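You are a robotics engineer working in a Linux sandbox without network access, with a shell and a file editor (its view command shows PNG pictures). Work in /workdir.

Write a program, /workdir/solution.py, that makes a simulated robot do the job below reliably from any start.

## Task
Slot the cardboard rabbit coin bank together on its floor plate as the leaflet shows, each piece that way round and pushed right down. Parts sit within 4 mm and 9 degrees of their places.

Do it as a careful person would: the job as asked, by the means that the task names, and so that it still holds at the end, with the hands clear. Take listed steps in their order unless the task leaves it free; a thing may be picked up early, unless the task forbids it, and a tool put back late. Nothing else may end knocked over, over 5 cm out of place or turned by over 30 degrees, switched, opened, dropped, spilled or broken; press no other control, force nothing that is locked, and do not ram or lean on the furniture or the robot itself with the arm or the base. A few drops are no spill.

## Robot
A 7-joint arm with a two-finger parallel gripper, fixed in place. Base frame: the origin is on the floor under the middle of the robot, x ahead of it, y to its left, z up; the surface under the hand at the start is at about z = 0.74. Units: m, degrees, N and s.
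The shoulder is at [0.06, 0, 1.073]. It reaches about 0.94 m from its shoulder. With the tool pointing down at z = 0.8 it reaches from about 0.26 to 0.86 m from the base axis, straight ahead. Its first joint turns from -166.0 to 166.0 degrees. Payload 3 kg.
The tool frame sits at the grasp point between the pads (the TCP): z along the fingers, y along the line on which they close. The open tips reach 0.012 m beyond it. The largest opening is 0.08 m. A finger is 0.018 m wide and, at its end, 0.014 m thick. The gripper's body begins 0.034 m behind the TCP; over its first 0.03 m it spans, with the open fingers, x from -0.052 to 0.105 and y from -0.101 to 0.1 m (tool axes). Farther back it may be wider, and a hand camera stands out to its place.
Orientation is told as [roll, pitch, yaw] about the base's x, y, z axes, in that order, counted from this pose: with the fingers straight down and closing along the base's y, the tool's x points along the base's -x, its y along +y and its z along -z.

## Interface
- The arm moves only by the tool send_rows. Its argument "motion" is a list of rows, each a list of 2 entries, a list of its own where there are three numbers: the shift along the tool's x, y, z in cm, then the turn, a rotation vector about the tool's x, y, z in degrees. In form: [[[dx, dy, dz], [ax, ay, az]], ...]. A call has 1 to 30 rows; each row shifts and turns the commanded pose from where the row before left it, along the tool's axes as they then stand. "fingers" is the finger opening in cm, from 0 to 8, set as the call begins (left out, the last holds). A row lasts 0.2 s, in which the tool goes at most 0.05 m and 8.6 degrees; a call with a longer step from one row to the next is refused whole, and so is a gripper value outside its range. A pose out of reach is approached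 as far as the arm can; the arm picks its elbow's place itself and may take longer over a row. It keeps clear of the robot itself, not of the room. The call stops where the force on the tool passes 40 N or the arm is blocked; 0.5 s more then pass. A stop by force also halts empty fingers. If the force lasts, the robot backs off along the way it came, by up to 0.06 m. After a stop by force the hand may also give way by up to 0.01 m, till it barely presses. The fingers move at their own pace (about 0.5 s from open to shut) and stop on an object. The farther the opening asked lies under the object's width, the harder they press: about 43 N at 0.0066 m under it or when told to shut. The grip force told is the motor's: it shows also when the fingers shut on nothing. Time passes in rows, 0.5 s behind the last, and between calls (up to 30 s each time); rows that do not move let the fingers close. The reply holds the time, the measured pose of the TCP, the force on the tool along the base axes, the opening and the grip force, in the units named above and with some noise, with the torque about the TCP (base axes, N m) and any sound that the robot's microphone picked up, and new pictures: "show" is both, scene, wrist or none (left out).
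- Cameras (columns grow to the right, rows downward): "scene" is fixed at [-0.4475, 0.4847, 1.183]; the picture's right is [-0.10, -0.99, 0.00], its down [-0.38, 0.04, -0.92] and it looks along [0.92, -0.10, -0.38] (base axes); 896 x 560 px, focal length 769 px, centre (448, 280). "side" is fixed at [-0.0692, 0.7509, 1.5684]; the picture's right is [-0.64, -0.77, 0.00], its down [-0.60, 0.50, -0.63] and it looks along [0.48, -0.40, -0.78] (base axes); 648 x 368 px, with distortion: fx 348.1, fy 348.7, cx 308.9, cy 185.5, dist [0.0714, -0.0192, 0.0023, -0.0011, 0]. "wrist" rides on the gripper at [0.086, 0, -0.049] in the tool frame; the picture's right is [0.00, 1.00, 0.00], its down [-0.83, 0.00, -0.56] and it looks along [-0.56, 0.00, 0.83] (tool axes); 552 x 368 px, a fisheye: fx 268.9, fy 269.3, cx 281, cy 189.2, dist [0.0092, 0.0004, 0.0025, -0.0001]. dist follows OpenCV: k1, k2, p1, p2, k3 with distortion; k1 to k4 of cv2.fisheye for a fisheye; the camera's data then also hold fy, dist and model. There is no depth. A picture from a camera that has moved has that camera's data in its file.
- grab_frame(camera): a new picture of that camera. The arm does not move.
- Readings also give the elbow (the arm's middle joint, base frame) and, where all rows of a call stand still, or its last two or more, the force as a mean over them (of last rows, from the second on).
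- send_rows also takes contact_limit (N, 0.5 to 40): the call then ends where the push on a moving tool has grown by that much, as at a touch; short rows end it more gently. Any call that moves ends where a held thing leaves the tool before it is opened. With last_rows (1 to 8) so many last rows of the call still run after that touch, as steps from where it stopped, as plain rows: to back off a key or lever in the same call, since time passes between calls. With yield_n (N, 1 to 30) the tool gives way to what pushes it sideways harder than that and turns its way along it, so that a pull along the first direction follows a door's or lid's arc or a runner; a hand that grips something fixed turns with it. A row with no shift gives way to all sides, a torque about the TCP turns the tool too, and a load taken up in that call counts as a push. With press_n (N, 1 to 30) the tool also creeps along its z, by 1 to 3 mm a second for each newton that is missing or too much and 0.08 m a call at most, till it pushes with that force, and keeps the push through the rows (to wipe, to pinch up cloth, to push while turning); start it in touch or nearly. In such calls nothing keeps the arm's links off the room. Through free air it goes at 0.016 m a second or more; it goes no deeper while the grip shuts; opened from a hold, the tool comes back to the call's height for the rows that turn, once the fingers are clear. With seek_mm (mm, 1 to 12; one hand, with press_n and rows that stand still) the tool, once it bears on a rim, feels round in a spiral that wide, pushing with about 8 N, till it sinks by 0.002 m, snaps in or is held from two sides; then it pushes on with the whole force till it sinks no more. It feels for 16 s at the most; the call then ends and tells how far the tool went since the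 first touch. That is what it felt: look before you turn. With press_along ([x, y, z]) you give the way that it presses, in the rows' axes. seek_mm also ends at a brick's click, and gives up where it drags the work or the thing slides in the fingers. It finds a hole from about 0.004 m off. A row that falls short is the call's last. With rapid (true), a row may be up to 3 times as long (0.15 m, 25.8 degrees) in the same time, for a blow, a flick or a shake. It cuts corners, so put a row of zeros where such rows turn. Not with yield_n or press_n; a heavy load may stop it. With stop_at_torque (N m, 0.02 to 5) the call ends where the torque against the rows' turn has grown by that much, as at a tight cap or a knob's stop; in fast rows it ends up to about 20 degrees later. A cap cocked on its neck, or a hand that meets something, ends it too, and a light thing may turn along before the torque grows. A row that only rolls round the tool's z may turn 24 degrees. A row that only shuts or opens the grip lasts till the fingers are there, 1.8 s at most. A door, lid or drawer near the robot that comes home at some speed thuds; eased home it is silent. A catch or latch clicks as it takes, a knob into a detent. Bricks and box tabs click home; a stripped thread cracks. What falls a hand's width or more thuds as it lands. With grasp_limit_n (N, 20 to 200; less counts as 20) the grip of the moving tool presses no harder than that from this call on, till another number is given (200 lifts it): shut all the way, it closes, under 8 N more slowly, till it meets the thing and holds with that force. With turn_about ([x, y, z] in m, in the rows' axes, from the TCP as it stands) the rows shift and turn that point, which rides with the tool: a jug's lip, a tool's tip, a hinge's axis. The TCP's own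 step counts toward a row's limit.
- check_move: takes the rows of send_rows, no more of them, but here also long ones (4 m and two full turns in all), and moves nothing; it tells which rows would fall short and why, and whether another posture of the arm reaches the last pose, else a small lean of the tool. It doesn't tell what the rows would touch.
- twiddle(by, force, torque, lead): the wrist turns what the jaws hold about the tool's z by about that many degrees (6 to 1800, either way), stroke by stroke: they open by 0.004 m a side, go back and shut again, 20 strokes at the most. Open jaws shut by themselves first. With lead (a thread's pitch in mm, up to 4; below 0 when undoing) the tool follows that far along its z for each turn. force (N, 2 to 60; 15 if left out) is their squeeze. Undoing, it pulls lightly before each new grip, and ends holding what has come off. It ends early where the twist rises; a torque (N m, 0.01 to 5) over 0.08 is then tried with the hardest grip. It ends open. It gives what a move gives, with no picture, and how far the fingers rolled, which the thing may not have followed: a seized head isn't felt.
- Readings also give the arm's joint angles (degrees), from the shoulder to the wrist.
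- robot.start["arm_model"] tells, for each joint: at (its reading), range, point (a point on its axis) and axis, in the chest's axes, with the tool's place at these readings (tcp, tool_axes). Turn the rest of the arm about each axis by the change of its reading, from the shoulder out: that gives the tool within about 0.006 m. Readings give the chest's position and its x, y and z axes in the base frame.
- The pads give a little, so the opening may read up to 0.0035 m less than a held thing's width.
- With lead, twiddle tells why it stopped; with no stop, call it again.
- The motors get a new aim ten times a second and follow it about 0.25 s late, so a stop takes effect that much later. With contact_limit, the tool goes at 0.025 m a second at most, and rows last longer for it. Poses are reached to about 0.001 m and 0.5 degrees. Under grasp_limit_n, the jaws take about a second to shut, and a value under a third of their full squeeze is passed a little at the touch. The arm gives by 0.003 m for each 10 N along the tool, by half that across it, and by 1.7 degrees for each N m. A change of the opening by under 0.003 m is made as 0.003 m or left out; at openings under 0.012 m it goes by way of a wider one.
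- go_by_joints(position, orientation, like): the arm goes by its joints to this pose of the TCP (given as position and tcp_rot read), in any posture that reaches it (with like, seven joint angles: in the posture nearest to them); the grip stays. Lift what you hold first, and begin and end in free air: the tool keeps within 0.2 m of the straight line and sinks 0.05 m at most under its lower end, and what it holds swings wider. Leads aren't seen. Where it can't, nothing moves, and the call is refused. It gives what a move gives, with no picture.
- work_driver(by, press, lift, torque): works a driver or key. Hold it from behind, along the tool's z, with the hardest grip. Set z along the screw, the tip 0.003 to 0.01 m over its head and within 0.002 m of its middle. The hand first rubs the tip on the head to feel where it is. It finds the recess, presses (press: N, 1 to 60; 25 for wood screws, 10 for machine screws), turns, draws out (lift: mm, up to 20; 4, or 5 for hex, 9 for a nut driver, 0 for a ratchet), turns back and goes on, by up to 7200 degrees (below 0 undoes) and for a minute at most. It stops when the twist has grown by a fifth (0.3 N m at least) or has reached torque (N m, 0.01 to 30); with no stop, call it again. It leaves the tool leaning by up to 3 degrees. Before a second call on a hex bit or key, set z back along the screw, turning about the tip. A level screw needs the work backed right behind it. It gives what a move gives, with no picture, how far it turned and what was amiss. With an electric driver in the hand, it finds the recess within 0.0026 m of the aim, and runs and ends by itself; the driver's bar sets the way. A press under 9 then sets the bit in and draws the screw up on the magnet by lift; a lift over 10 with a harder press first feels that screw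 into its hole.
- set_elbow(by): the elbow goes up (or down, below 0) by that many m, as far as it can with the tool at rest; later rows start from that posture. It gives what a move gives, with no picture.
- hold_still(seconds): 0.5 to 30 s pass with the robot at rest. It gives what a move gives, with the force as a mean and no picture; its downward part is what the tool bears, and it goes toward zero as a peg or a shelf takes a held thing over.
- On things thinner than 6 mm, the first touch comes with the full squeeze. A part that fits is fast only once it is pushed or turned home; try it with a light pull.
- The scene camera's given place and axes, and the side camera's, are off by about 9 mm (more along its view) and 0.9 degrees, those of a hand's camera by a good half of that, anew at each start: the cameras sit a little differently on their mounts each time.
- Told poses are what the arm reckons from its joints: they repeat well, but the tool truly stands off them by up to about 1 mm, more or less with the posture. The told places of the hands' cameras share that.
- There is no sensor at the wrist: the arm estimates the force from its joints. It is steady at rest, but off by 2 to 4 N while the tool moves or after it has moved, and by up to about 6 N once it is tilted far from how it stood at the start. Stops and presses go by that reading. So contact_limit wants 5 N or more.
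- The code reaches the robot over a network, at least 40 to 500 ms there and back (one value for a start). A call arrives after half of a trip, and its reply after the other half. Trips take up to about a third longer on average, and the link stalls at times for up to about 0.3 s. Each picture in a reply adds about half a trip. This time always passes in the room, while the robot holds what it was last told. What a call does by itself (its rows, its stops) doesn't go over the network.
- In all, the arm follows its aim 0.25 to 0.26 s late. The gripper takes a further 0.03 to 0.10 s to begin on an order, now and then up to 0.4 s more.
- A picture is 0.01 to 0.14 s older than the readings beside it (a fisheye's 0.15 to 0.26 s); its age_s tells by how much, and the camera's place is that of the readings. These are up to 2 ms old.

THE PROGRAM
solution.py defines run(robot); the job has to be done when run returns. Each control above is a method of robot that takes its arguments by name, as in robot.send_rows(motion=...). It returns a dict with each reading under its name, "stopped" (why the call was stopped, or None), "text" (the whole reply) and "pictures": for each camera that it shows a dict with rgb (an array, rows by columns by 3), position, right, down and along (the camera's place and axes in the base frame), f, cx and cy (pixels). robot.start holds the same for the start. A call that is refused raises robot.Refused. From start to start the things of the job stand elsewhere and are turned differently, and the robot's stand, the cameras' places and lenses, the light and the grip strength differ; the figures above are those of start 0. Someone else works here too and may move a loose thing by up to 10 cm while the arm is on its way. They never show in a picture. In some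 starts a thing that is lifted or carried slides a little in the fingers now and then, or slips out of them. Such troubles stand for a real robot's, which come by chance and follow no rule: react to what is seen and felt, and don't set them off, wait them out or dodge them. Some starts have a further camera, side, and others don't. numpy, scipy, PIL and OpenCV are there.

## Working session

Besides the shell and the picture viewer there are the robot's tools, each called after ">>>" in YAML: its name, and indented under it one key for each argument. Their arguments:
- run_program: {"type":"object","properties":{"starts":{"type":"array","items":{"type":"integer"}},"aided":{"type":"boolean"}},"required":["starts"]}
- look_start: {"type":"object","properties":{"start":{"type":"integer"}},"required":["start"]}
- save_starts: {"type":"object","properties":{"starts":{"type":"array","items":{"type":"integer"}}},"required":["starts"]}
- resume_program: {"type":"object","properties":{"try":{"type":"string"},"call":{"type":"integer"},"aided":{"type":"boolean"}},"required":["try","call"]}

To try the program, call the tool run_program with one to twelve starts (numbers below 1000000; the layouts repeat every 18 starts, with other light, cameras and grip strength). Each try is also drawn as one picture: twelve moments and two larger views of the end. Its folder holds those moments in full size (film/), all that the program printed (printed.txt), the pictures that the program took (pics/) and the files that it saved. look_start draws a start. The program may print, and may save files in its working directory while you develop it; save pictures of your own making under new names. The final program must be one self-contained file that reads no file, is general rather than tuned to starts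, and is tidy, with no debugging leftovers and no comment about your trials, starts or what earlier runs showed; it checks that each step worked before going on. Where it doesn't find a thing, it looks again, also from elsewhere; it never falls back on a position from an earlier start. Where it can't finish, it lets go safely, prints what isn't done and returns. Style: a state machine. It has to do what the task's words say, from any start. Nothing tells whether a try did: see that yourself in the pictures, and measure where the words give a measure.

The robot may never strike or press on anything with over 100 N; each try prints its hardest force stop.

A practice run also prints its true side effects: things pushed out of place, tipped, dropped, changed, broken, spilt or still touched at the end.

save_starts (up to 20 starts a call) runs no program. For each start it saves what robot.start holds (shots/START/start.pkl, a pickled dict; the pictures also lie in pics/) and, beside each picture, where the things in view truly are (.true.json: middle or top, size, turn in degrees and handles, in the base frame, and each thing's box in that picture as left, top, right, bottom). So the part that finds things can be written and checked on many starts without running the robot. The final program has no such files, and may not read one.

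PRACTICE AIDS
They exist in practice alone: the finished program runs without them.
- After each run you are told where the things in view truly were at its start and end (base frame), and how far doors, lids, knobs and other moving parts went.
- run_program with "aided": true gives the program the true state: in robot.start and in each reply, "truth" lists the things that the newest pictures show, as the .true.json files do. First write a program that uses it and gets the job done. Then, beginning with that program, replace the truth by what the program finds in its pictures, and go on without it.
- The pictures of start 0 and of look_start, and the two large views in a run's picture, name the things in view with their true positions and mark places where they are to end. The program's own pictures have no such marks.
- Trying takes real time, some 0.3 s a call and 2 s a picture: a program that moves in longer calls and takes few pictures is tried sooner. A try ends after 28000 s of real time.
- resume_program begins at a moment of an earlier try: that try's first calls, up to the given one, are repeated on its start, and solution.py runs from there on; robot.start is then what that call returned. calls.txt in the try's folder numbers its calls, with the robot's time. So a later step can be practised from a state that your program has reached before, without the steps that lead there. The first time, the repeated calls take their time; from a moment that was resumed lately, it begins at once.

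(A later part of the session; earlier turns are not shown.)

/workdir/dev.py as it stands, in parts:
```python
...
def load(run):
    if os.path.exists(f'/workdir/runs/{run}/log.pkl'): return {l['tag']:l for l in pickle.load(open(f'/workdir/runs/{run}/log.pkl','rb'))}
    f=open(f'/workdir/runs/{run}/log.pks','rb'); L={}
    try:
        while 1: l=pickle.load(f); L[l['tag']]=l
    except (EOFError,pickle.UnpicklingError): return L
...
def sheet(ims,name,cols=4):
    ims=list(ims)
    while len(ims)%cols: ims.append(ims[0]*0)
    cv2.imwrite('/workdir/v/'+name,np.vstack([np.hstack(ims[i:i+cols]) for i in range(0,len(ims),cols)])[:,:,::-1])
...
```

```bash
cd /workdir; cat src/g_job.py
```

```text
# ---------------------------------------------------------------- the job

FAST, SLOW, CREEP = 45, 8, 2
BOARD_HEIGHT = 747
EASY_REACH = 645
PROBES = [(0, 0), (0, 0.7), (0, -0.7), (1.2, 0), (-1.2, 0), (0, 1.4), (0, -1.4)]
MOST_SETBACKS, MOST_GRASPS = 8, 10


class Surprise(Exception):
    """Something did not go as planned; the job goes on by way of the state `recover`."""


def raised(pose, height):
    return shift(z=max(height - pose[2, 3], 0)) @ pose


def displaced(pose, six):
    """A pose shifted, and turned about its own origin, along the board's axes."""
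    return shift(*pose[:3, 3]) @ twist(six) @ shift(*-pose[:3, 3]) @ pose


class Job:
    """The state machine. Each state is a method that returns the next one."""

    def __init__(self, robot):
        self.arm = Arm(robot)
        self.pieces, self.fixtures = leaflet(), list(STOPS)
        self.start_view = View(robot.start["pictures"]["wrist"], self.arm.pose, self.arm.opening)
        self.camera = inv(self.arm.pose) @ self.start_view.told
        self.mount = np.eye(4)
        self.board = self.board_at_start = None
        self.piece = self.grip = self.hold = self.aside = None
        self.felt = 0.0
        self.setbacks = self.grasps = 0
        self.resume = self.locate

    def run(self):
        state = self.locate
        while state:
            self.enter(state)  #DBG
            try:
                state = state()
            except Surprise as surprise:
                print(f"{state.__name__}, {self.piece.name if self.piece else 'board'}: {str(surprise)[:60]}")
                self.setbacks += 1
                state = self.recover if self.setbacks <= MOST_SETBACKS else self.leave
        undone = [piece.name for piece in self.pieces if not piece.seated]
        print("Not done: " + ", ".join(undone) if undone else "The rabbit is put together.")

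    # ------------------------------------------------------------ moving

    @property
    def here(self):
        return inv(self.board) @ self.arm.pose

    @property
    def aim(self):
        return inv(self.board) @ self.arm.aim

    @property
    def holding(self):
        if self.hold is None:
            return False
        least, most = (-3.6, 1.5) if self.grip.span == CARD else (-7, 4)
        return least < self.arm.opening - self.grip.span < most

    def bodies(self, but=None):
        return self.fixtures + [(piece.kind, piece.pose) for piece in self.pieces
                                if piece.pose is not None and piece is not but]

    def room(self, *tools):
        return min(self.arm.posture(self.board @ tool)[1] for tool in tools)

    def reachable(self, tools):
        return max(tools, key=lambda tool: min(self.room(tool), 8))

    def feel(self, *legs, **options):
        """A move that may end early; tells why it did."""
        return self.arm.move(*[(self.board @ pose, step) for pose, step in legs], **options)

    def go(self, *legs, **options):
        why = self.feel(*legs, **options)
        if why:
            raise Surprise(why)

    def clear_height(self, start, goal):
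        """How high the tool has to be to pass over all that stands near its way."""
        way = np.linspace(start[:2, 3], goal[:2, 3], 12)
        top = 115 if any(piece.pose is None for piece in self.pieces) else 40
        for slab, pose in self.bodies(self.piece if self.hold is not None else None):
            rim = apply(pose, slab.rim)
            if norm(rim[::8, None, :2] - way, axis=2).min() < 140:
                top = max(top, rim[:, 2].max())
        hanging = max(tool[2, 3] - lowest(tool, self.arm.opening) for tool in (start, goal))
        if self.hold is not None:
            hanging = max(hanging, *(tool[2, 3] - apply(tool @ self.hold, self.piece.kind.rim)[:, 2].min() + 12
                                     for tool in (start, goal)))
        return top + hanging + 22

    def way_to(self, goal):
        height = self.clear_height(self.aim, goal)
        return [(raised(self.aim, height), FAST), (raised(goal, height), FAST), (goal, 30)]

    # ------------------------------------------------------------ looking

    def picture(self, *legs, **options):
        self.go(*legs, show="wrist", **options)
        view = View(self.arm.reading["pictures"]["wrist"], self.arm.pose, self.arm.opening)
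        view.pose = inv(self.board) @ view.told @ self.mount
        return view

    def look(self, *legs, **options):
        """Moves, takes a picture and sets the board's place by it; a change has to show twice."""
        view = self.picture(*legs, **options)
        for _ in range(3):
            expected = view.pose
            if fit_grid(view):
                self.board = view.told @ self.mount @ inv(view.pose)
                if gap(expected, view.pose)[0] < 3:
                    return view
            view = self.picture()
        raise Surprise("the board is not where it was")

    def look_from(self, eyes, **options):
        return [self.look(*self.way_to(eye), **options) for eye in eyes]

    def eye(self, place, heading, target=None):
        """The tool's pose with the camera at a place; with a target, leaned most of the way toward it."""
        pose = upright(heading)
        if target is not None:
            axis = np.cross((pose @ self.camera)[:3, 2], unit(np.subtract(target, place)))
            pose = turn(*np.degrees(axis) * 0.8) @ pose
        pose = shift(*place - (pose @ self.camera @ self.mount)[:3, 3]) @ pose
        return raised(pose, self.clear_height(pose, pose))

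    def eyes_round(self, centre, out, up):
        """Tool poses in a ring round a point, as far as the arm and the leaflet allow."""
        eyes = [self.eye(centre + apply(turn(z=heading), (out, 0, up)), heading, centre)
                for heading in range(-210, 121, 30)]
        return [eye for eye in eyes if (eye @ self.camera)[1, 3] < BOARD_Y[1] + 25 and self.room(eye) > 8]

    def eyes_on(self, piece, count):
        """The tool poses that show most of a piece."""
        centre = middle(piece.kind, piece.pose)

        def shown(eye):
            view = copy(self.start_view)
            view.pose = eye @ self.camera
            tangents = silhouette(view, piece.kind, piece.pose, self.bodies(piece))[2]
            return norm(tangents, axis=1).sum() * abs(unit(view.pose[:3, 3] - centre) @ piece.pose[:3, 1])

        return sorted(self.eyes_round(centre, 150, 130), key=shown, reverse=True)[:count]

    def overview(self, tool):
        view = self.picture(*self.way_to(tool))
        return view if find_board(view) else None

    def find_again(self):
        for x, y, z in ((0, -150, 230), (0, -150, 330), (150, -200, 330), (-150, -200, 330)):
            tool = shift(x, y, z) @ upright(-90)
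            view = self.overview(raised(tool, self.clear_height(tool, tool)))
            if view:
                self.board = view.told @ self.mount @ inv(view.pose)
                return
        raise Surprise("the board is not in sight")

    # ------------------------------------------------------------ the board and the kit

    def locate(self):
        """Finds the board, in the first picture or else from places over the table."""
        self.board = shift(z=BOARD_HEIGHT)
        view = self.start_view
        view.pose = inv(self.board) @ view.told
        bearings = iter(self.arm.bearing(self.arm.pose) + np.array([0, -25, 25, -50, 50, -75]))
        while self.setbacks or not find_board(view):
            bearing = next(bearings, None)
            if bearing is None:
                raise Surprise("the board is not in sight")
            view = self.picture((turn(z=bearing) @ shift(450, 0, 330) @ upright(180), FAST))
            if find_board(view):
                break
        self.board = view.told @ inv(view.pose)
        return self.calibrate

    def calibrate(self):
        """Finds how the camera sits on the hand. Views between which only the wrist rolls count most."""
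        spot = shift(0, -100, 175 + 15 * self.setbacks)
        stands = [(spot @ upright(heading), 1) for heading in (-180, -90, 0)]
        for leans in ((-22, -17, -12), (28, 22, 16)):
            tools = [spot @ shift(y=2.5 * lean) @ turn(x=lean) @ upright(-90) for lean in leans]
            stands.append((self.reachable(tools), 0.4))
        views = [(self.overview(tool), weight) for tool, weight in stands]
        if not all(view for view, _ in views):
            raise Surprise("the board is not in sight")

        def misfit(x):
            return np.concatenate([
                untwist(inv(self.board @ twist(x[6:]) @ view.pose) @ view.told @ twist(x[:6]))
                * (1, 1, 1, 5, 5, 5) * weight for view, weight in views])

        x = solve(misfit, np.zeros(12), 100)
        if abs(misfit(x)).max() > 2:
            raise Surprise("the views disagree")
        self.mount, self.board = twist(x[:6]), self.board @ twist(x[6:])
        return self.draw_nearer

    def slide_board(self, edge, height, by):
        """Slides the board along its y, with both fingertips at a height behind an edge."""
        way = np.sign(by)
        touch = shift(0, edge - 9 * way, height + 12) @ upright(-90)
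        behind = shift(y=-7 * way) @ touch
        self.look(*self.way_to(shift(z=30) @ behind), fingers=8)
        self.go((behind, 4), contact_limit=10)
        self.feel((shift(y=by + 2.5 * way) @ touch, CREEP))
        off = shift(y=-7 * way) @ self.aim
        self.go((off, SLOW), (shift(z=30) @ off, SLOW))
        self.find_again()

    def draw_nearer(self):
        """Draws the board closer, by the plate's far stops, if its last row is at the arm's full stretch."""
        self.resume = self.draw_nearer
        for _ in range(3):
            too_far = -apply(inv(self.board), self.arm.points[1])[1] - EASY_REACH
            by = min(too_far, 43 - self.drawn)
            if by < 5:
                break
            if self.board_at_start is None:
                self.board_at_start = self.board
            self.slide_board(PLATE_HALF[1] + 8, 2.5, -by)
        return self.survey

    @property
    def drawn(self):
        return 0 if self.board_at_start is None else (inv(self.board) @ self.board_at_start)[1, 3]

    def survey(self):
        """Finds the pieces from four places over each half of the board, and from others if need be."""
        self.resume = self.survey
        views = []
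        for x in (240, 170):
            for side, heading in ((1, 180), (-1, 0)):
                stands = [[((side * (x - 120), y, 250), heading) for y in (70, 40, 10, -20, -50)],
                          [((side * x, y, 300), -90, (side * x, y + 10, 0)) for y in (-60, -100, -140)],
                          [((side * x, y, 230), -90, (side * x, 40, 50)) for y in (-130, -160, -190)],
                          [((side * x, y, 200), -90, (side * x, -110, 20)) for y in (-290, -260, -230)]]
                eyes = [self.reachable([self.eye(*stand) for stand in options]) for options in stands[::side]]
                views += self.look_from([eye for eye in eyes if self.room(eye) > 3], fingers=8)
            self.fixtures += find_kit(views, [piece for piece in self.missing if piece.kind is not BACK], self.bodies())
            for piece in self.missing:
                if piece.kind is BACK:
                    self.find_back(piece, views)
            if not self.missing:
                break
        return self.choose

    @property
    def missing(self):
        return [piece for piece in self.pieces if piece.pose is None]

    def find_back(self, piece, views):
        pose = find_loose(views, BACK, self.bodies(), (BOARD_X[0], BOARD_Y[0], 0), (BOARD_X[1], BOARD_Y[1], 40))
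        if pose is not None:
            piece.pose = nearest_twin(BACK, pose, FLAT)
            self.fixtures.append(holder(BACK, pose))

    # ------------------------------------------------------------ one piece

    def choose(self):
        self.piece = next((piece for piece in self.pieces if not piece.seated), None)
        self.setbacks = self.grasps = 0
        if self.piece is None:
            return self.push_back
        self.resume = self.search
        if abs(self.arm.reading["joint angles"][2]) > 40:
            self.go((raised(self.aim, self.clear_height(self.aim, self.aim) + 50), FAST))
            self.arm.unwind()
        return self.search if self.piece.pose is None else self.inspect

    def inspect(self):
        """Takes a close look at the piece in its holder."""
        piece = self.piece
        views = self.look_from(self.eyes_on(piece, 1), fingers=wide(piece.kind.grips[0]) / 10)
        pose, share = fit_outline(views, piece.kind, piece.pose, LYING if piece.kind is BACK else STANDING,
                                  self.bodies(piece))
        self.note("inspect", piece.pose, pose, share)  #DBG
        if share < 0.35:
            raise Surprise("not where it was")
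        piece.pose = pose
        return self.plan

    def fits(self, world, margin, *stops):
        """Whether the open hand can come to each stop, given as (the piece's pose, grip), and rise from there."""
        tools = [(pose @ grip.pose, wide(grip)) for pose, grip in stops]
        ways = [(shift(z=up) @ tool @ shift(z=-back), opening) for back, up in ((0, 0), (40, 0), (0, 25), (15, 0), (40, 40))
                for tool, opening in tools]
        return (all(tilt(tool) < MOST_TILT and lowest(tool, opening) > 0.3 for tool, opening in tools)
                and all(clearance(tool, opening, world) > margin for tool, opening in ways)
                and all(self.room(tool) > 1 for tool, _ in ways[:2 * len(stops)]))

    def plan(self):
        """Picks a grip that leads to the seat, or else one with which the piece can be stood aside."""
        piece, kind = self.piece, self.piece.kind
        self.grasps += 1
        if self.grasps > MOST_GRASPS:
            return self.leave
        world = cloud(self.bodies(piece))
        usual = [grip for grip in kind.grips if self.fits(world, -1, (piece.pose, grip))]
        if usual:
            self.aside, self.grip = None, max(usual, key=lambda grip: min(8, self.room(
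                shift(z=60) @ piece.pose @ grip.pose, piece.pose @ grip.pose, piece.seat @ grip.pose)))
            return self.grasp
        ways = regrips(kind)
        takes = cache(lambda index: self.fits(world, 1, (piece.pose, ways.grips[index])))
        for index, stance in islice((way for way in ways.from_pose(piece.pose) if takes(way[0])), 60):
            self.grip, self.aside = ways.grips[index], self.free_place(ways.grips[index], stance, world)
            if self.aside is not None:
                return self.grasp
        raise Surprise("no grip fits")

    def free_place(self, grip, stance, world):
        """Where on the bare board a grip can leave the piece in a stance for the next one to take it, or None."""
        kind, ways = self.piece.kind, regrips(self.piece.kind)
        pose, onward = ways.stances[stance], ways.onward[stance]
        short = shift(z=max(1.5 - lowest(pose @ grip.pose, wide(grip)), 0))
        radius = norm(apply(pose, kind.rim)[:, :2], axis=1).max()
        for x, y in product((0, -50, 50), (BOARD_Y[0] + radius + 8, -125)):
            if norm(world[:, :2] - (x, y), axis=1).min() < min(radius + 10, 50):
                continue
            for yaw in range(0, 360, 30):
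                place = shift(x, y) @ turn(z=yaw) @ pose
                if self.fits(world, 4, (short @ place, grip), (place, onward)):
                    ways.effort[stance] += 40
                    return short @ place
        return None

    def grasp(self):
        piece, grip = self.piece, self.grip
        tool = piece.pose @ grip.pose
        between = apply(inv(grip.pose), piece.kind.rim)
        above = tool @ shift(z=min(between[abs(between[:, 0]) < 20, 2].min() - 20, -20))
        self.look(*self.way_to(above), fingers=wide(grip) / 10)
        self.go((tool, 5), contact_limit=10)
        for _ in range(3):
            if not self.feel(fingers=0, grasp_limit_n=200 if grip.span == CARD else 20):
                break
            self.go(fingers=wide(grip) / 10)
            self.go((tool, 5), contact_limit=10)
        off = untwist(inv(self.here) @ tool)
        self.hold = twist(off * (1, 0, 1, 0, 1, 0)) @ inv(grip.pose)
        if not self.holding:
            raise Surprise("not in the fingers")
        return self.carry if self.aside is None else self.stand_aside

    def place(self):
        """The piece's seat as the pieces that it slots into really stand."""
        piece, planned, real = self.piece, [], []
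        for other in self.pieces:
            if other.name in piece.into:
                foot = apply(other.seat, apply(inv(other.seat), piece.seat[:3, 3]) * (1, 0, 1))
                joint = [foot, foot + (0, 0, piece.kind.entry)]
                planned += list(apply(inv(piece.seat), joint))
                real += list(apply(other.pose @ inv(other.seat), joint))
        six = solve(lambda six: (apply(piece.seat @ twist(six), planned) - real).ravel(), np.zeros(6), 20, rounds=2)
        return piece.seat @ twist(six)

    def carry_to(self, pose):
        """Lifts the piece out of where it is and takes it to a pose."""
        lifted = shift(z=25) @ self.aim
        goal = pose @ inv(self.hold)
        clear = self.clear_height(self.aim, goal)
        self.look((lifted, SLOW), (raised(lifted, clear), FAST), (raised(goal, clear), FAST), (goal, 25))
        if not self.holding:
            raise Surprise("it left the fingers")

    def carry(self):
        self.carry_to(displaced(self.place(), self.piece.kind.way[0]))
        return self.insert

    def insert(self):
        """Feels the piece down, a little aside where it is blocked. One that has slid in the
        fingers is home while the hand is still high, so what is felt does not decide alone."""
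        kind, place = self.piece.kind, self.place()
        if kind.way[1:]:
            self.go(*[(displaced(place, six) @ inv(self.hold), 4) for six in kind.way[1:]], contact_limit=14)
        tool = place @ inv(self.hold)
        along = place[:3, 0] if self.grip.span == CARD else tool[:3, 0]
        up = place[:3, abs(place[2, :3]).argmax()]
        up = up * np.sign(up[2])
        for x, y in PROBES:
            aside = x * along + y * np.cross(up, along)
            if x or y:
                self.go((shift(*up * 3) @ self.aim, SLOW), (shift(*aside + up * (self.felt + 3)) @ tool, SLOW))
            self.feel((shift(*aside + up * (kind.drop or -2.5)) @ tool, CREEP), contact_limit=8)
            self.felt = (self.here - tool)[:3, 3] @ up
            self.note("lower", shift(*aside) @ tool, self.here, self.felt)  #DBG
            if not self.holding:
                raise Surprise("it left the fingers")
            if self.felt < np.clip(kind.entry - 2, 2.2, 11):
                break
        if self.felt > max(kind.entry - 2, 20):
            raise Surprise("blocked")
        return self.release

    def let_go(self, pose, away):
        """Opens the fingers a little and draws them off the piece, which is left at a pose."""
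        span = self.grip.span
        self.go(fingers=min(span + (8 if span > CARD else 4.5), 80) / 10)
        self.piece.pose, self.hold = pose, None
        self.go((away, SLOW))

    def release(self):
        piece = self.piece
        place = piece.seat if piece.into[0] in ("muzzle", "face") else self.place()
        self.go((shift(z=max(piece.kind.drop, self.felt)) @ place @ inv(self.hold), SLOW))
        self.let_go(self.place(), shift(z=45) @ self.aim)
        return self.press if piece.kind.drop else self.verify

    def press(self):
        """Pushes down, with shut fingertips, a piece that the hand could not take all the way."""
        piece = self.piece
        top = piece.kind.rim[abs(piece.kind.rim[:, 0]) < 2, 2].max()
        touch = shift(*apply(piece.pose, (0, 0, top))) @ turn(y=-15) @ upright(0) @ shift(z=-12)
        self.look(*self.way_to(touch @ shift(z=-15)), fingers=0)
        self.feel((shift(z=-5) @ touch, CREEP), contact_limit=8)
        self.note("press", touch, self.here, 0)  #DBG
        self.go((touch @ shift(z=-25), SLOW))
        return self.verify

    def at_home(self, pose):
        off = untwist(pose @ inv(self.piece.seat))
        way = middle(self.piece.kind, pose) - middle(self.piece.kind, self.piece.seat)
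        return way[2] < 2 and norm(way) < 4 and norm(off[3:]) < 8

    def verify(self):
        """Looks whether the piece is right down, and how the pieces that will bear others stand."""
        piece = self.piece
        piece.pose = self.place()
        views = self.look_from(self.eyes_on(piece, 2))
        fits = [fit_outline(views, piece.kind, shift(z=height) @ piece.pose, SEATED, self.bodies(piece))
                for height in (0, 4, 8)]
        for pose, share in fits:  #DBG
            self.note("verify", piece.seat, pose, share)  #DBG
        pose, share = max(fits, key=lambda fit: fit[1] + 0.1 * self.at_home(fit[0]))
        if share < 0.35 or not self.at_home(pose):
            raise Surprise("not seen in its place")
        piece.seated = True
        for other in self.pieces:
            if other.seated and other.kind in (PAW, MUZZLE, FACE):
                pose, share = fit_outline(views, other.kind, other.pose, SEATED, self.bodies(other))
                self.note("bearer " + other.name, other.seat, pose, share)  #DBG
                if share > 0.5:
                    other.pose = pose
        return self.choose

    # ------------------------------------------------------------ setbacks

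    def recover(self):
        """Gets the hand clear and finds the board anew."""
        piece = self.piece
        if self.hold is not None and not self.holding:
            piece.pose, self.hold = self.here @ self.hold, None
        if self.hold is None and self.arm.opening < 15:
            self.go(fingers=1.5)
        self.go((shift(z=25 + (piece.kind.entry if self.holding else 10)) @ self.aim, SLOW))
        if self.resume == self.locate:
            return self.locate
        self.find_again()
        if not self.holding:
            return self.resume
        world = cloud(self.bodies(piece))
        places = (self.free_place(self.grip, stance, world) for _, stance in regrips(piece.kind).from_grip(self.grip))
        self.aside = next((place for place in places if place is not None), None)
        return self.carry if self.aside is None else self.stand_aside

    def stand_aside(self):
        """Leaves the piece on the bare board, where it can be seen and gripped anew."""
        self.carry_to(shift(z=30) @ self.aside)
        self.feel((self.aside @ inv(self.hold), CREEP), contact_limit=8)
        self.let_go(self.aside, self.aim @ shift(z=-45))
        return self.search

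    def search(self):
        """Looks for the piece round the place where it was last, then all over the board."""
        piece, kind = self.piece, self.piece.kind
        last = FLAT if piece.pose is None else piece.pose
        spot = middle(kind, last)[:2]
        spots = [spot] + sorted(product(range(-320, 321, 160), (-130, 20)), key=lambda other: norm(other - spot))
        hints = [last] + [shift(z=height) @ self.place() for height in np.arange(0, kind.entry + 8, 5)]
        for x, y in spots:
            eyes = self.eyes_round(np.array([x, y, 20]), 130, 200)
            views = self.look_from(eyes[::max(round(len(eyes) / 5), 1)], fingers=8)
            pose = find_loose(views, kind, self.bodies(piece), (x - 140, y - 140, 0), (x + 140, y + 140, 210), hints)
            self.found(pose)  #DBG
            if pose is not None:
                piece.pose = nearest_twin(kind, pose, last)
                return self.examine
        return self.leave

    def examine(self):
        """Takes a close look at a piece that was searched for."""
        piece, kind = self.piece, self.piece.kind
        views = self.look_from(self.eyes_on(piece, 3))
        spread = FREE if levelled(kind, piece.pose) is None else LYING
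        pose, share = fit_outline(views, kind, piece.pose, spread, self.bodies(piece))
        self.note("examine", piece.pose, pose, share)  #DBG
        if share < 0.3:
            raise Surprise("not where it seemed to be")
        piece.pose = pose
        piece.seated = self.at_home(nearest_twin(kind, pose, piece.seat))
        return self.choose if piece.seated else self.plan

    # ------------------------------------------------------------ the end

    def push_back(self):
        self.resume = self.push_back
        for _ in range(4):
            if self.drawn > 2.5:
                self.slide_board(BOARD_Y[0], -4.5, self.drawn)
        return self.leave

    def leave(self):
        """Puts down what the hand still holds and takes the hand clear."""
        if self.holding:
            low = shift(0, -140, 14) @ shift(*-self.aim[:3, 3]) @ self.aim
            self.feel(*self.way_to(raised(low, 130)))
            self.feel((low, 5), contact_limit=8)
            self.feel(fingers=wide(self.grip) / 10)
        self.feel((raised(self.aim, 330), FAST))
        return None
```

```bash
cd /workdir; cat src/x_dev.py src/x_exp5.py dev.py ed.py t_x.py t_find.py; ls; ls runs | tail -30
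```

```text
import pickle,sys,time
np.set_printoptions(precision=1,suppress=True,linewidth=200)
class Spy:
    def __init__(s,robot,job): s.robot=robot; s.job=job; s.start=robot.start; s.Refused=robot.Refused
    def go_by_joints(s,**o): s.job.say('   joints'); return s.robot.go_by_joints(**o)
    def send_rows(s,motion,**o):
        j=s.job; R=j.hook(motion,o) or s.robot.send_rows(motion=motion,**o)
        j.say('   call',len(motion),{k:v for k,v in o.items() if v!='none'},'t',R['time_s'],'F',R['wrist_force'],'w',R['gripper_width'],R['grasp_force'],'j',R['joint angles'],'STOP '+R['stopped'] if R['stopped'] else '',
              [l for l in R['text'].split('\n') if l.split(':')[0] not in ('time_s','position','tcp_rot','wrist_force','wrist_torque','gripper_width','grasp_force','joint angles','elbow',"joints allow a turn about the tool's z of",'chest position','chest axes','truth','mean force') and not l.startswith('stop')] or '')
        return R
class Dev(Job):
    def __init__(s,robot):
        s.tags=[]; s.lines=[]; s.state='start'; s.count={}; s.real=robot; s.file=open('log.pks','wb')
        super().__init__(Spy(robot,s))
    def hook(s,motion,o): return None
    def say(s,*a): s.lines.append(' '.join(str(x) for x in a)[:700])
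    def enter(s,state):
        s.state=state.__name__; s.say('==',s.state,s.piece.name if s.piece else '')
        if s.state=='grasp': s.say('   grip span',round(s.grip.span,1),'tool',untwist(s.piece.pose@s.grip.pose@turn(x=180)),'aside',None if s.aside is None else untwist(s.aside))
    def note(s,tag,a,b,q): s.say('  ',tag,untwist(inv(a)@b),round(float(q),2))
    def found(s,pose):
        for r,P in find_loose.fits: s.say('   found %.2f share %.2f'%(r,r.share),middle(s.piece.kind,P),'n',(100*P[:3,1]).round())
    def picture(s,*a,**o):
        v=super().picture(*a,**o); R=s.arm.reading
        i=s.pieces.index(s.piece)-1 if s.piece else -1; key='%d %s'%(i,s.state); n=s.count[key]=s.count.get(key,-1)+1
        s.sync()
        s.last=(dict(tag=key+str(n),pic=R['pictures']['wrist'],tool=s.arm.pose,opening=s.arm.opening,pose=v.pose,pred=v.pose,E=s.mount,truth=R.get('truth'),hold=s.hold,time=R['time_s'],poses=[p.pose for p in s.pieces],seated=[p.seated for p in s.pieces],
                     fixtures=[(k.corners,2*k.half,P) for k,P in s.fixtures]),v)
        s.say('   pic',key+str(n))
        return v
    last=None
    def sync(s):
        if s.last: s.last[0]['pose']=s.last[1].pose; pickle.dump(s.last[0],s.file); s.last=None
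MAKE=Dev
def run(robot):
    x=MAKE(robot)
    try: x.run()
    finally:
        x.sync(); x.file.close(); open('log.txt','w').write('\n'.join(x.lines))
        print('drawn',round(x.drawn,1),'probes',sum(l.startswith('   lower') for l in x.lines)-sum(l.startswith('== insert') for l in x.lines),'t',x.arm.reading['time_s'])

class Exp(Dev):
    def run(s):
        s.locate(); s.calibrate(); s.board_at_start=s.board
        def slide(edge,height,by,step,lean=0,x=0,opening=8):
            way=np.sign(by)
            touch=shift(x,edge,height)@turn(x=lean)@upright(-90)@shift(9*way,0,-12)
            behind=shift(y=-7*way)@touch
            s.look(*s.way_to(shift(z=30)@behind),fingers=opening); s.go((behind,4),contact_limit=10); n=0
            while n<8 and s.feel((shift(y=by+2.5*way)@touch,step)): n+=1
            F=inv(s.board)[:3,:3]@s.arm.reading['wrist_force']; j=s.arm.reading['joint angles'][5]
            off=shift(y=-7*way)@s.aim; s.go((off,SLOW),(shift(z=30)@off,SLOW)); s.find_again()
            return n,F,j,untwist(inv(s.board)@s.board_at_start)[[0,1,5]]
        for name,a in (('plain',(-4.5,2)),('slow',(-4.5,1)),('high',(-2.5,2)),('lean+',(-3.5,2,20)),('lean-',(-3.5,2,-15)),('fast',(-3.5,5)),('shut',(-3.5,2,0,0,0))):
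            p=slide(73,2.5,-(40-s.drawn),2)
            print(name,p[0],*slide(BOARD_Y[0],a[0],s.drawn,*a[1:]))
MAKE=Exp
import pickle,glob,os
for f in sorted(glob.glob('/workdir/src/[a-r]_*.py')): exec(compile(open(f).read(),f,'exec'))
np.set_printoptions(precision=2,suppress=True,linewidth=200)
def load(run):
    if os.path.exists(f'/workdir/runs/{run}/log.pkl'): return {l['tag']:l for l in pickle.load(open(f'/workdir/runs/{run}/log.pkl','rb'))}
    f=open(f'/workdir/runs/{run}/log.pks','rb'); L={}
    try:
        while 1: l=pickle.load(f); L[l['tag']]=l
    except (EOFError,pickle.UnpicklingError): return L
def world(l,but=None): return [(Slab(c,t),P) for c,t,P in l['fixtures']]+[(p.kind,P) for i,(p,P) in enumerate(zip(leaflet(),l['poses'])) if P is not None and i-1!=but]
def mkview(l,opening=None):
    v=View(l['pic'],l['tool'],l.get('opening',opening)); v.pose=l['pose']; v.raw=l['pic']['rgb']; return v
def draw(v,bodies,others=(),z=4,half=70,label='',centre=None):
    c=v.project(apply(bodies[0][1],bodies[0][0].rim.mean(0))) if centre is None else np.array(centre,float)
    M=np.array([[z,0,z*(half-c[0])],[0,z,z*(half-c[1])]]); im=cv2.warpAffine(v.raw,M,(2*half*z,)*2,flags=cv2.INTER_CUBIC)
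    im=(255*(im/255.)**0.7).astype(np.uint8)
    for kind,pose in bodies:
        p,px,t,n=silhouette(v,kind,pose,[o for o in others if o[1] is not pose])
        if not len(p): continue
        off,cl=find_edges(v,px,t,n,1.5)
        for q,o,k in zip(px,off,cl): cv2.circle(im,tuple(np.int32((q-c+half)*z*16)),20,(0,255,0) if k>CLEAR_EDGE and abs(o)<0.8 else (255,0,0),-1,cv2.LINE_AA,4)
    cv2.putText(im,label,(5,18),0,0.55,(255,255,0),1); return im
def sheet(ims,name,cols=4):
    ims=list(ims)
    while len(ims)%cols: ims.append(ims[0]*0)
    cv2.imwrite('/workdir/v/'+name,np.vstack([np.hstack(ims[i:i+cols]) for i in range(0,len(ims),cols)])[:,:,::-1])
SRC=[(-180,80,16),(-325,80,16),(185,80,16),(325,80,16),(165,-80,10),(-160,-80,16),(-160,-160,10),(-260,-160,10),(160,-160,10),(250,-160,10),(-290,-80,10),(-175,0,20),(-300,0,16),(290,-80,10),(185,0,16),(270,0,16)]
KIT=leaflet()[1:]
def rest(i):
    k=KIT[i].kind; u,v,h=SRC[i]
    if k is BACK: return shift(u,v,12)@turn(x=-90)
    if k is EAR: return shift(u-11.7,v,25)@turn(y=14.7)
    o=k.corners; return shift(u-(o[:,0].min()+o[:,0].max())/2,v,2-o[:,1].min())
def rect(v,kind,pose,S=5,xr=(-70,70),zr=(-20,26),label='',dots=True):
    eye=apply(inv(pose),v.pose[:3,3]); y=np.sign(eye[1])*2
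    xs=np.arange(*xr,1/S); zs=np.arange(zr[1],zr[0],-1/S)
    P=np.stack(np.broadcast_arrays(xs[None],y,zs[:,None]),-1)
    px=v.project(apply(pose,P)).astype(np.float32)
    im=cv2.remap(v.raw,px,None,cv2.INTER_CUBIC); im=(255*(im/255.)**0.7).astype(np.uint8)
    if dots:
        for x,_,z in kind.rim: cv2.circle(im,(int((x-xr[0])*S*16),int((zr[1]-z)*S*16)),16,(0,0,255),-1,cv2.LINE_AA,4)
    cv2.putText(im,label,(4,14),0,0.45,(255,255,0),1); return im

def holders(): return [holder(p.kind,rest(i)) for i,p in enumerate(KIT)]
def sub(f,*pairs):
    f='/workdir/src/'+f; s=open(f).read()
    for a,b in pairs:
        assert s.count(a)==1,(f,a,s.count(a)); s=s.replace(a,b)
    open(f,'w').write(s)
def between(f,a,b,new):
    f='/workdir/src/'+f; s=open(f).read(); assert s.count(a)==1,(f,a,s.count(a)); i=s.index(a); j=s.index(b,i) if b else len(s)
    open(f,'w').write(s[:i]+new+s[j:])
from dev import *
import sys
L=load(sys.argv[1]); i=int(sys.argv[2]); ims=[]
tags=[t for t in L if t.split()[0]==str(i) and t.split()[1] in sys.argv[3].split(',')]
ref=L[sys.argv[4]]; P=ref['poses'][i+1]; W=world(ref,i)
for t in tags: ims.append(draw(mkview(L[t]),[(KIT[i].kind,P)],W,z=2,half=90,label=t))
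sheet(ims,'x.png',5)
from dev import *
import sys,time
def views(run):
    L=load(run); out=[]
    for t,l in L.items():
        if t.startswith('-1 survey'): break
        if t.startswith('-1 extra') and abs(l['pose'][0,3])<300: out.append(mkview(l))
    return out
def truth(p): return min((rest(i) for i,q in enumerate(KIT) if q.kind is p.kind),key=lambda R:apart(p.kind,R,p.pose))
if __name__=='__main__':
  for run in sys.argv[1:]:
    vs=views(run); K=leaflet(); known=STOPS+[(PLATE,K[0].pose)]
    t=time.time(); P=[p for p in K[1:] if p.kind is not BACK]; H=find_kit(vs,P,known); out=[]
    for p in P:
        if p.pose is None: out.append(p.name+' NONE'); continue
        me=next(f[0] for f in find_kit.fits if f[2] is p.pose); c=middle(p.kind,p.pose)
        rival=max([f[0] for f in find_kit.fits if f[2] is not p.pose and abs(middle(f[1],f[2])-c)[0]<45 and abs(middle(f[1],f[2])-c)[1]<15],default=0)
        out.append('%s %.1f %.2f/%.2f'%(p.name.split()[-1][:4],apart(p.kind,truth(p),p.pose),me,rival))
    print(run,len(vs),round(time.time()-t),' | '.join(out))
ba.py
base_explore.py
build_dev.sh
dev.py
ed.py
f2.py
faces.py
faces_scene.pkl
fake.py
fit003.pkl
geom.py
grid0.py
gridfit.py
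lib.py
ov1.py
ov2.py
pics
plan0.py
plan1.py
plan2.py
reach.py
runs
scene3.pkl
sheet.py
shots
show.py
show2.py
show3.py
show4.py
solution.py
src
start0
t_board.py
t_cal.py
t_find.py
t_fit.py
t_fit2.py
t_grip.py
t_ik.py
t_insp.py
t_plan.py
t_plate.py
t_scene.py
t_slip.py
t_strip.py
t_wh.py
t_x.py
tmp
v
010_start10
010_start11
010_start12
010_start13
010_start14
010_start16
010_start17
010_start2
010_start3
010_start5
010_start7
010_start8
011_start13
011_start20
011_start23
011_start25
011_start28
011_start29
011_start32
011_start35
011_start37
011_start42
011_start45
011_start8
012_start20
013_start100
013_start101
013_start103
013_start112
014_start112
```

View /workdir/start0/pics/000_scene.png

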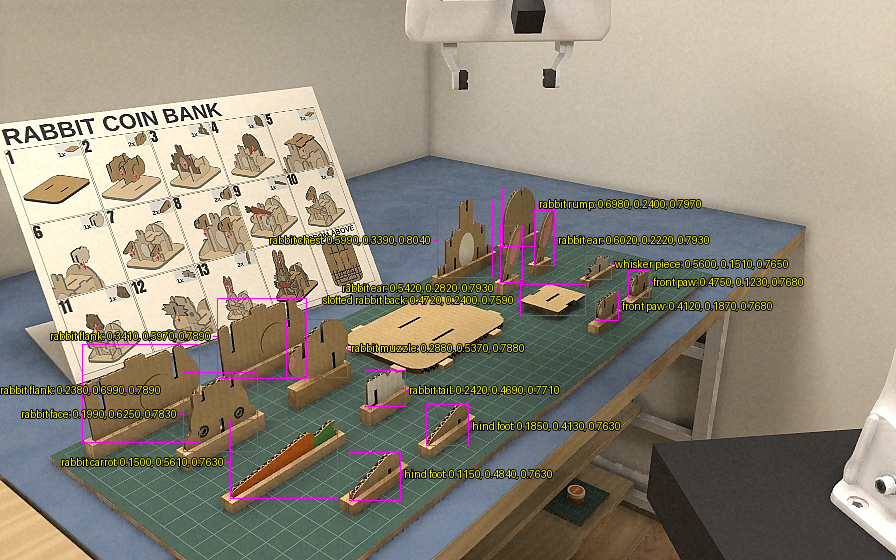

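```bash
cd /workdir; grep -n "== carry whiskers" -A14 runs/013_start101/log.txt | cut -c1-260; grep -n "found\|examine" runs/013_start101/log.txt | head -40; python - <<'E'
from dev import *
L=load('013_start101')
print([t for t in L if t.startswith('13')])
ims=[cv2.resize(L[t]['pic']['rgb'],None,fx=1,fy=1) for t in ['13 search%d'%k for k in range(6)]]
sheet(ims,'x.png',3)
E
```

```text
551:== carry whiskers
552-   call 25 {'show': 'wrist'} t 772.6 F [-3.4, -0.4, 1.5] w 0.0381 0.0 j [64.6, 29.0, -40.6, 114.8, 26.4, 45.5, -36.0] STOP stopped in row 7: the held thing left the tool; the commanded pose is now the measured one 
553-== recover whiskers
554-   call 5 {} t 774.8 F [-2.9, 0.8, 0.0] w 0.0008 0.0 j [66.0, 25.1, -42.6, 114.5, 22.6, 48.7, -33.6]  
555-   call 11 {'show': 'wrist'} t 778.0 F [-5.0, -1.1, 0.8] w 0.0008 0.0 j [90.4, 0.3, -34.7, 133.2, 0.3, 46.4, 10.9]  
556-   pic 13 recover0
557-== search whiskers
558-   call 20 {'show': 'wrist', 'fingers': 8} t 783.7 F [-3.9, -0.9, 1.1] w 0.0799 0.0 j [76.6, 31.3, -51.0, 110.6, 32.0, 52.9, 84.5]  
559-   pic 13 search0
560-   call 12 {'show': 'wrist', 'fingers': 8} t 787.5 F [-2.8, 1.0, 0.4] w 0.0799 0.1 j [73.1, 19.3, -45.1, 121.4, 19.1, 47.3, 31.3]  
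561-   pic 13 search1
562-   call 11 {'show': 'wrist', 'fingers': 8} t 790.8 F [-2.6, -1.3, 0.1] w 0.0799 0.1 j [62.1, 15.2, -38.3, 124.6, 13.1, 45.0, -29.6]  
563-   pic 13 search2
564-   call 11 {'show': 'wrist', 'fingers': 8} t 794.3 F [-1.2, 1.5, -0.3] w 0.0799 0.0 j [49.7, 19.4, -29.5, 117.1, 11.9, 46.6, -91.4]  
565-   pic 13 search3
136:   found 0.86 share 0.78 [  5.  -27.6  45.5] n [  0. 100.   1.]
137:   found 0.66 share 0.47 [  12.5 -158.2  162.5] n [  0. -96.  28.]
138:   found 0.59 share 0.42 [  -1.2 -161.   153.1] n [  0.  96. -29.]
139:   found 0.58 share 0.34 [   9.2 -160.7  154.6] n [ -0. -96.  28.]
140:== examine near flank
143:   pic 1 examine0
145:   pic 1 examine1
147:   pic 1 examine2
148:   examine [ 0.   0.5 -0.4  1.1 -0.1 -0.1] 0.74
570:   found 0.65 share 0.04 [ 167.1 -214.3  102.6] n [ 32.  91. -27.]
571:   found 0.63 share 0.07 [ 250.1 -213.4   26.7] n [-67. -75.   4.]
572:   found 0.56 share 0.09 [ 248.7 -210.    26.7] n [-60.  80.   5.]
573:   found 0.54 share 0.09 [ 261.2 -210.2   25.2] n [-59.  77.  23.]
585:   found 0.73 share 0.11 [ 202.7 -250.5  116.6] n [ 16.  31. -94.]
586:   found 0.72 share 0.10 [ 202.  -250.7  112.7] n [ 30.   5. -95.]
587:   found 0.70 share 0.08 [ 199.9 -251.9  119.4] n [ 33.  31. -89.]
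588:   found 0.69 share 0.10 [ 199.9 -251.6  114.1] n [ 27.  21. -94.]
589:== examine whiskers
591:   pic 13 examine0
593:   pic 13 examine1
595:   pic 13 examine2
596:   examine [ 1.  -1.3  0.2  0.7  3.6  1.6] 0.04
614:   found 0.79 share 0.10 [ 105.3 -232.6   17.1] n [-53.  84. -11.]
615:   found 0.74 share 0.08 [  84.7 -226.3   15.4] n [-54. -30. -79.]
616:   found 0.72 share 0.05 [  97.4 -231.9    9.3] n [-57. -37. -74.]
617:   found 0.72 share 0.08 [  89.1 -234.    13.7] n [-38.  29. -88.]
618:== examine whiskers
620:   pic 13 examine3
622:   pic 13 examine4
624:   pic 13 examine5
625:   examine [-2.  -2.8 -0.3 -2.7 -0.7  2.6] 0.15
641:   found 0.79 share 0.15 [ 112.8 -321.2  159.9] n [ 55.  70. -45.]
642:   found 0.74 share 0.18 [ 118.4 -320.7  162.3] n [39. 92. -1.]
643:   found 0.74 share 0.11 [ 114.3 -319.9  159.3] n [ 41.  83. -39.]
644:   found 0.71 share 0.05 [ -32.1 -356.5   68. ] n [99. 10. 10.]
645:== examine whiskers
648:   pic 13 examine6
651:   pic 13 examine7
653:   pic 13 examine8
654:   examine [ 0.1 -0.2 -0.2 -0.1 -0.3  0.2] 0.01
['13 inspect0', '13 grasp0', '13 recover0', '13 search0', '13 search1', '13 search2', '13 search3', '13 search4', '13 search5', '13 search6', '13 search7', '13 search8', '13 search9', '13 search10', '13 examine0', '13 examine1', '13 examine2', '13 recover1', '13 search11', '13 search12', '13 search13', '13 search14', '13 search15', '13 search16', '13 examine3', '13 examine4', '13 examine5', '13 recover2', '13 search17', '13 search18', '13 search19', '13 search20', '13 search21', '13 examine6', '13 examine7', '13 examine8', '13 recover3', '13 search22', '13 search23', '13 search24', '13 search25', '13 search26', '13 examine9', '13 examine10', '13 examine11', '13 examine12', '13 recover4']
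```

View /workdir/v/x.png

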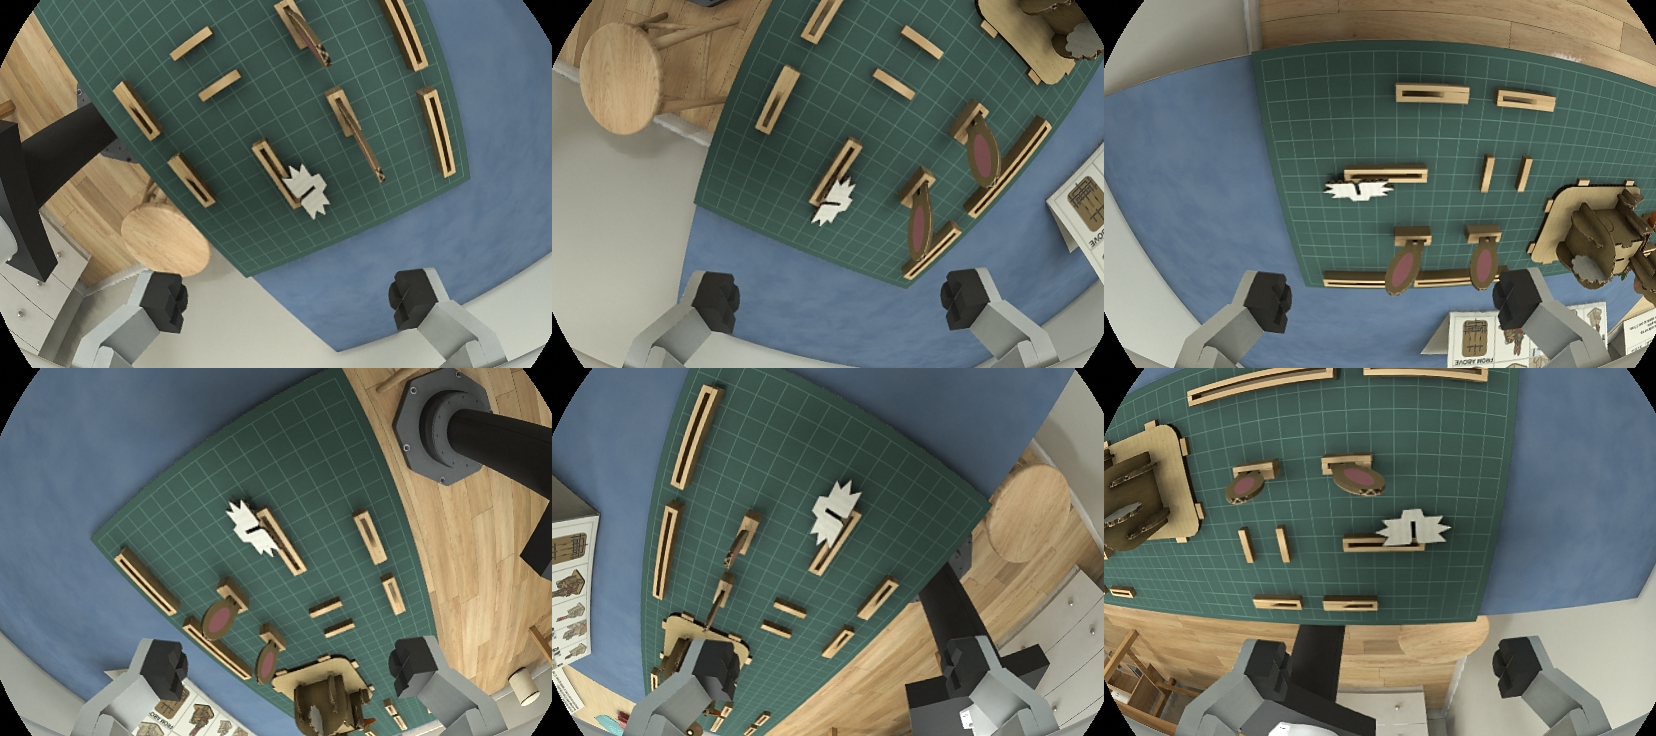

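```bash
cd /workdir; grep -l "left the tool" runs/*/log.txt runs/*/calls.txt runs/*/printed.txt 2>/dev/null; for f in $(grep -l "left the tool" runs/*/log.txt); do echo $f; grep -B3 "left the tool" $f | cut -c1-230; done; ls runs/013_start101; head -c 1500 runs/013_start101/calls.txt
```

```text
runs/009_start15/log.txt
runs/011_start25/log.txt
runs/011_start29/log.txt
runs/013_start101/log.txt
runs/009_start15/printed.txt
runs/011_start25/printed.txt
runs/011_start29/printed.txt
runs/013_start101/printed.txt
runs/009_start15/log.txt
   call 3 {'show': 'wrist'} t 533.2 F [-0.1, 1.6, 0.7] w 0.0035 34.0 j [30.6, 29.7, -10.7, 127.0, 11.8, 24.4, -124.4]  ['mean force: [-0.22, 1.57, 0.75]']
   pic 9 grasp1 off aim [-0.7  0.3 -1.5 -0.4  0.2  0.2]
== carry near paw
   call 21 {'show': 'wrist'} t 536.2 F [0.2, 0.2, -0.7] w 0.0 26.3 j [41.0, 12.2, -7.0, 126.3, 1.6, 41.6, -102.1] STOP stopped in row 11: the held thing left the tool; the commanded pose is now the measured one ['heard: thud']
runs/011_start25/log.txt
   call 3 {'show': 'wrist'} t 107.7 F [-0.5, 0.7, 0.4] w 0.0034 38.6 j [66.3, 65.2, 5.6, 51.6, -5.7, 63.1, -63.8]  ['mean force: [-0.55, 0.65, 0.42]']
   pic 1 grasp1 off aim [-0.  0.  0.  0.  0. -0.]
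== carry near flank
   call 21 {'show': 'wrist'} t 110.5 F [-0.7, 1.0, -0.6] w 0.0 30.1 j [51.6, 28.0, 3.7, 101.0, -2.0, 50.6, -78.8] STOP stopped in row 12: the held thing left the tool; the commanded pose is now the measured one ['heard: thud']
runs/011_start29/log.txt
   call 3 {'show': 'wrist'} t 508.5 F [-1.1, 0.0, -0.5] w 0.0032 24.0 j [55.0, 62.6, 33.6, 67.0, -34.5, 60.2, -44.4]  ['mean force: [-0.89, -0.27, -0.47]']
   pic 12 grasp1 off aim [ 0.  0. -0. -0.  0. -0.]
== carry face
   call 25 {'show': 'wrist'} t 513.9 F [-0.6, -0.9, -1.1] w 0.0 18.9 j [36.2, 28.5, 25.2, 97.2, -14.8, 58.0, 21.6] STOP stopped in row 23: the held thing left the tool; the commanded pose is now the measured one 
runs/013_start101/log.txt
   call 5 {'contact_limit': 10} t 768.2 F [-3.6, -1.2, 2.2] w 0.0694 0.0 j [57.4, 42.4, -30.9, 112.3, 36.9, 35.2, -42.5]  
   call 1 {'fingers': 0, 'grasp_limit_n': 20} t 770.1 F [-3.5, -1.7, 2.2] w 0.0567 18.1 j [57.4, 42.4, -30.9, 112.3, 36.9, 35.2, -42.5]  
== carry whiskers
   call 25 {'show': 'wrist'} t 772.6 F [-3.4, -0.4, 1.5] w 0.0381 0.0 j [64.6, 29.0, -40.6, 114.8, 26.4, 45.5, -36.0] STOP stopped in row 7: the held thing left the tool; the commanded pose is now the measured one 
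calls.txt
film
film.png
log.pks
log.txt
pics
printed.txt
solution.py
1 3.0 s send_rows
2 7.5 s send_rows
3 12.1 s send_rows
4 16.9 s send_rows
5 20.3 s send_rows
6 24.2 s send_rows
7 27.1 s send_rows
8 33.5 s send_rows
9 35.5 s send_rows
10 38.7 s send_rows
11 43.6 s send_rows
12 48.1 s send_rows
13 51.0 s send_rows
14 53.7 s send_rows
15 58.0 s send_rows
16 60.5 s send_rows
17 63.4 s send_rows
18 67.8 s send_rows
19 82.5 s send_rows
20 84.9 s go_by_joints
21 89.2 s send_rows
22 94.1 s send_rows
23 97.1 s send_rows
24 98.5 s send_rows
25 103.5 s send_rows
26 108.7 s send_rows
27 109.9 s send_rows
28 111.2 s send_rows
29 113.3 s send_rows
30 118.2 s send_rows
31 121.2 s send_rows
32 124.6 s send_rows
33 129.6 s send_rows
34 132.9 s send_rows
35 134.3 s send_rows
36 139.5 s send_rows
37 143.8 s send_rows
38 145.2 s send_rows
39 147.1 s send_rows
40 148.4 s send_rows
41 150.3 s send_rows
42 151.7 s send_rows
43 153.7 s send_rows
44 155.2 s send_rows
45 157.1 s send_rows
46 158.5 s send_rows
47 160.1 s send_rows
48 161.4 s send_rows
49 163.3 s send_rows
50 164.6 s send_rows
51 166.0 s send_rows
52 168.3 s send_rows
53 172.8 s send_rows
54 179.7 s send_rows
55 181.2 s send_rows
56 183.1 s send_rows
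57 189.8 s send_rows
58 194.5 s send_rows
59 197.9 s send_rows
60 201.4 s send_rows
61 204.8 s send_rows
62 208.2 s send_rows
63 211.6 s send_rows
64 226.5 s send_rows
65 227.9 s send_rows
66 234.9 s send_rows
67 240.9 s send_rows
68 245.2 s send_rows
69 248.3 s send_rows
70 249.9 s send_rows
71 253.6 s send_rows
72 258.8 s send_rows
73 259.9 s send_rows
```

```bash
cd /workdir; python - <<'E'
from dev import *
ims=[]
for r,i in (('011_start29','12'),('009_start15','9'),('011_start25','1'),('010_start8',None),('010_start13',None)):
    L=load(r); T=list(L)
    print(r,T[-14:])
    if r in('011_start29','009_start15'):
        ims+=[L[t]['pic']['rgb'] for t in T[-6:]]
sheet(ims,'x.png',3)
E
```

```text
011_start29 ['11 inspect0', '11 grasp0', '11 grasp1', '11 carry0', '11 verify0', '11 verify1', '12 inspect0', '12 grasp0', '12 grasp1', '12 drop0', '12 drop1', '12 drop2', '12 drop3', '12 drop4']
009_start15 ['9 survey11', '9 inspect3', '9 recover3', '9 survey12', '9 survey13', '9 survey14', '9 survey15', '9 inspect4', '9 recover4', '9 survey16', '9 survey17', '9 survey18', '9 survey19', '9 inspect5']
011_start25 ['0 verify0', '1 inspect0', '1 grasp0', '1 grasp1', '1 drop0', '1 drop1', '1 drop2', '1 drop3', '1 drop4', '1 top0', '1 top1', '1 top2', '1 top3', '1 top4']
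010_start8 ['3 survey3', '3 shown1', '3 inspect1', '3 drop0', '3 drop1', '3 drop2', '3 drop3', '3 drop4', '3 shown2', '3 top0', '3 top1', '3 top2', '3 top3', '3 top4']
010_start13 ['5 survey3', '5 shown1', '5 inspect1', '5 drop0', '5 drop1', '5 drop2', '5 drop3', '5 drop4', '5 shown2', '5 top0', '5 top1', '5 top2', '5 top3', '5 top4']
```

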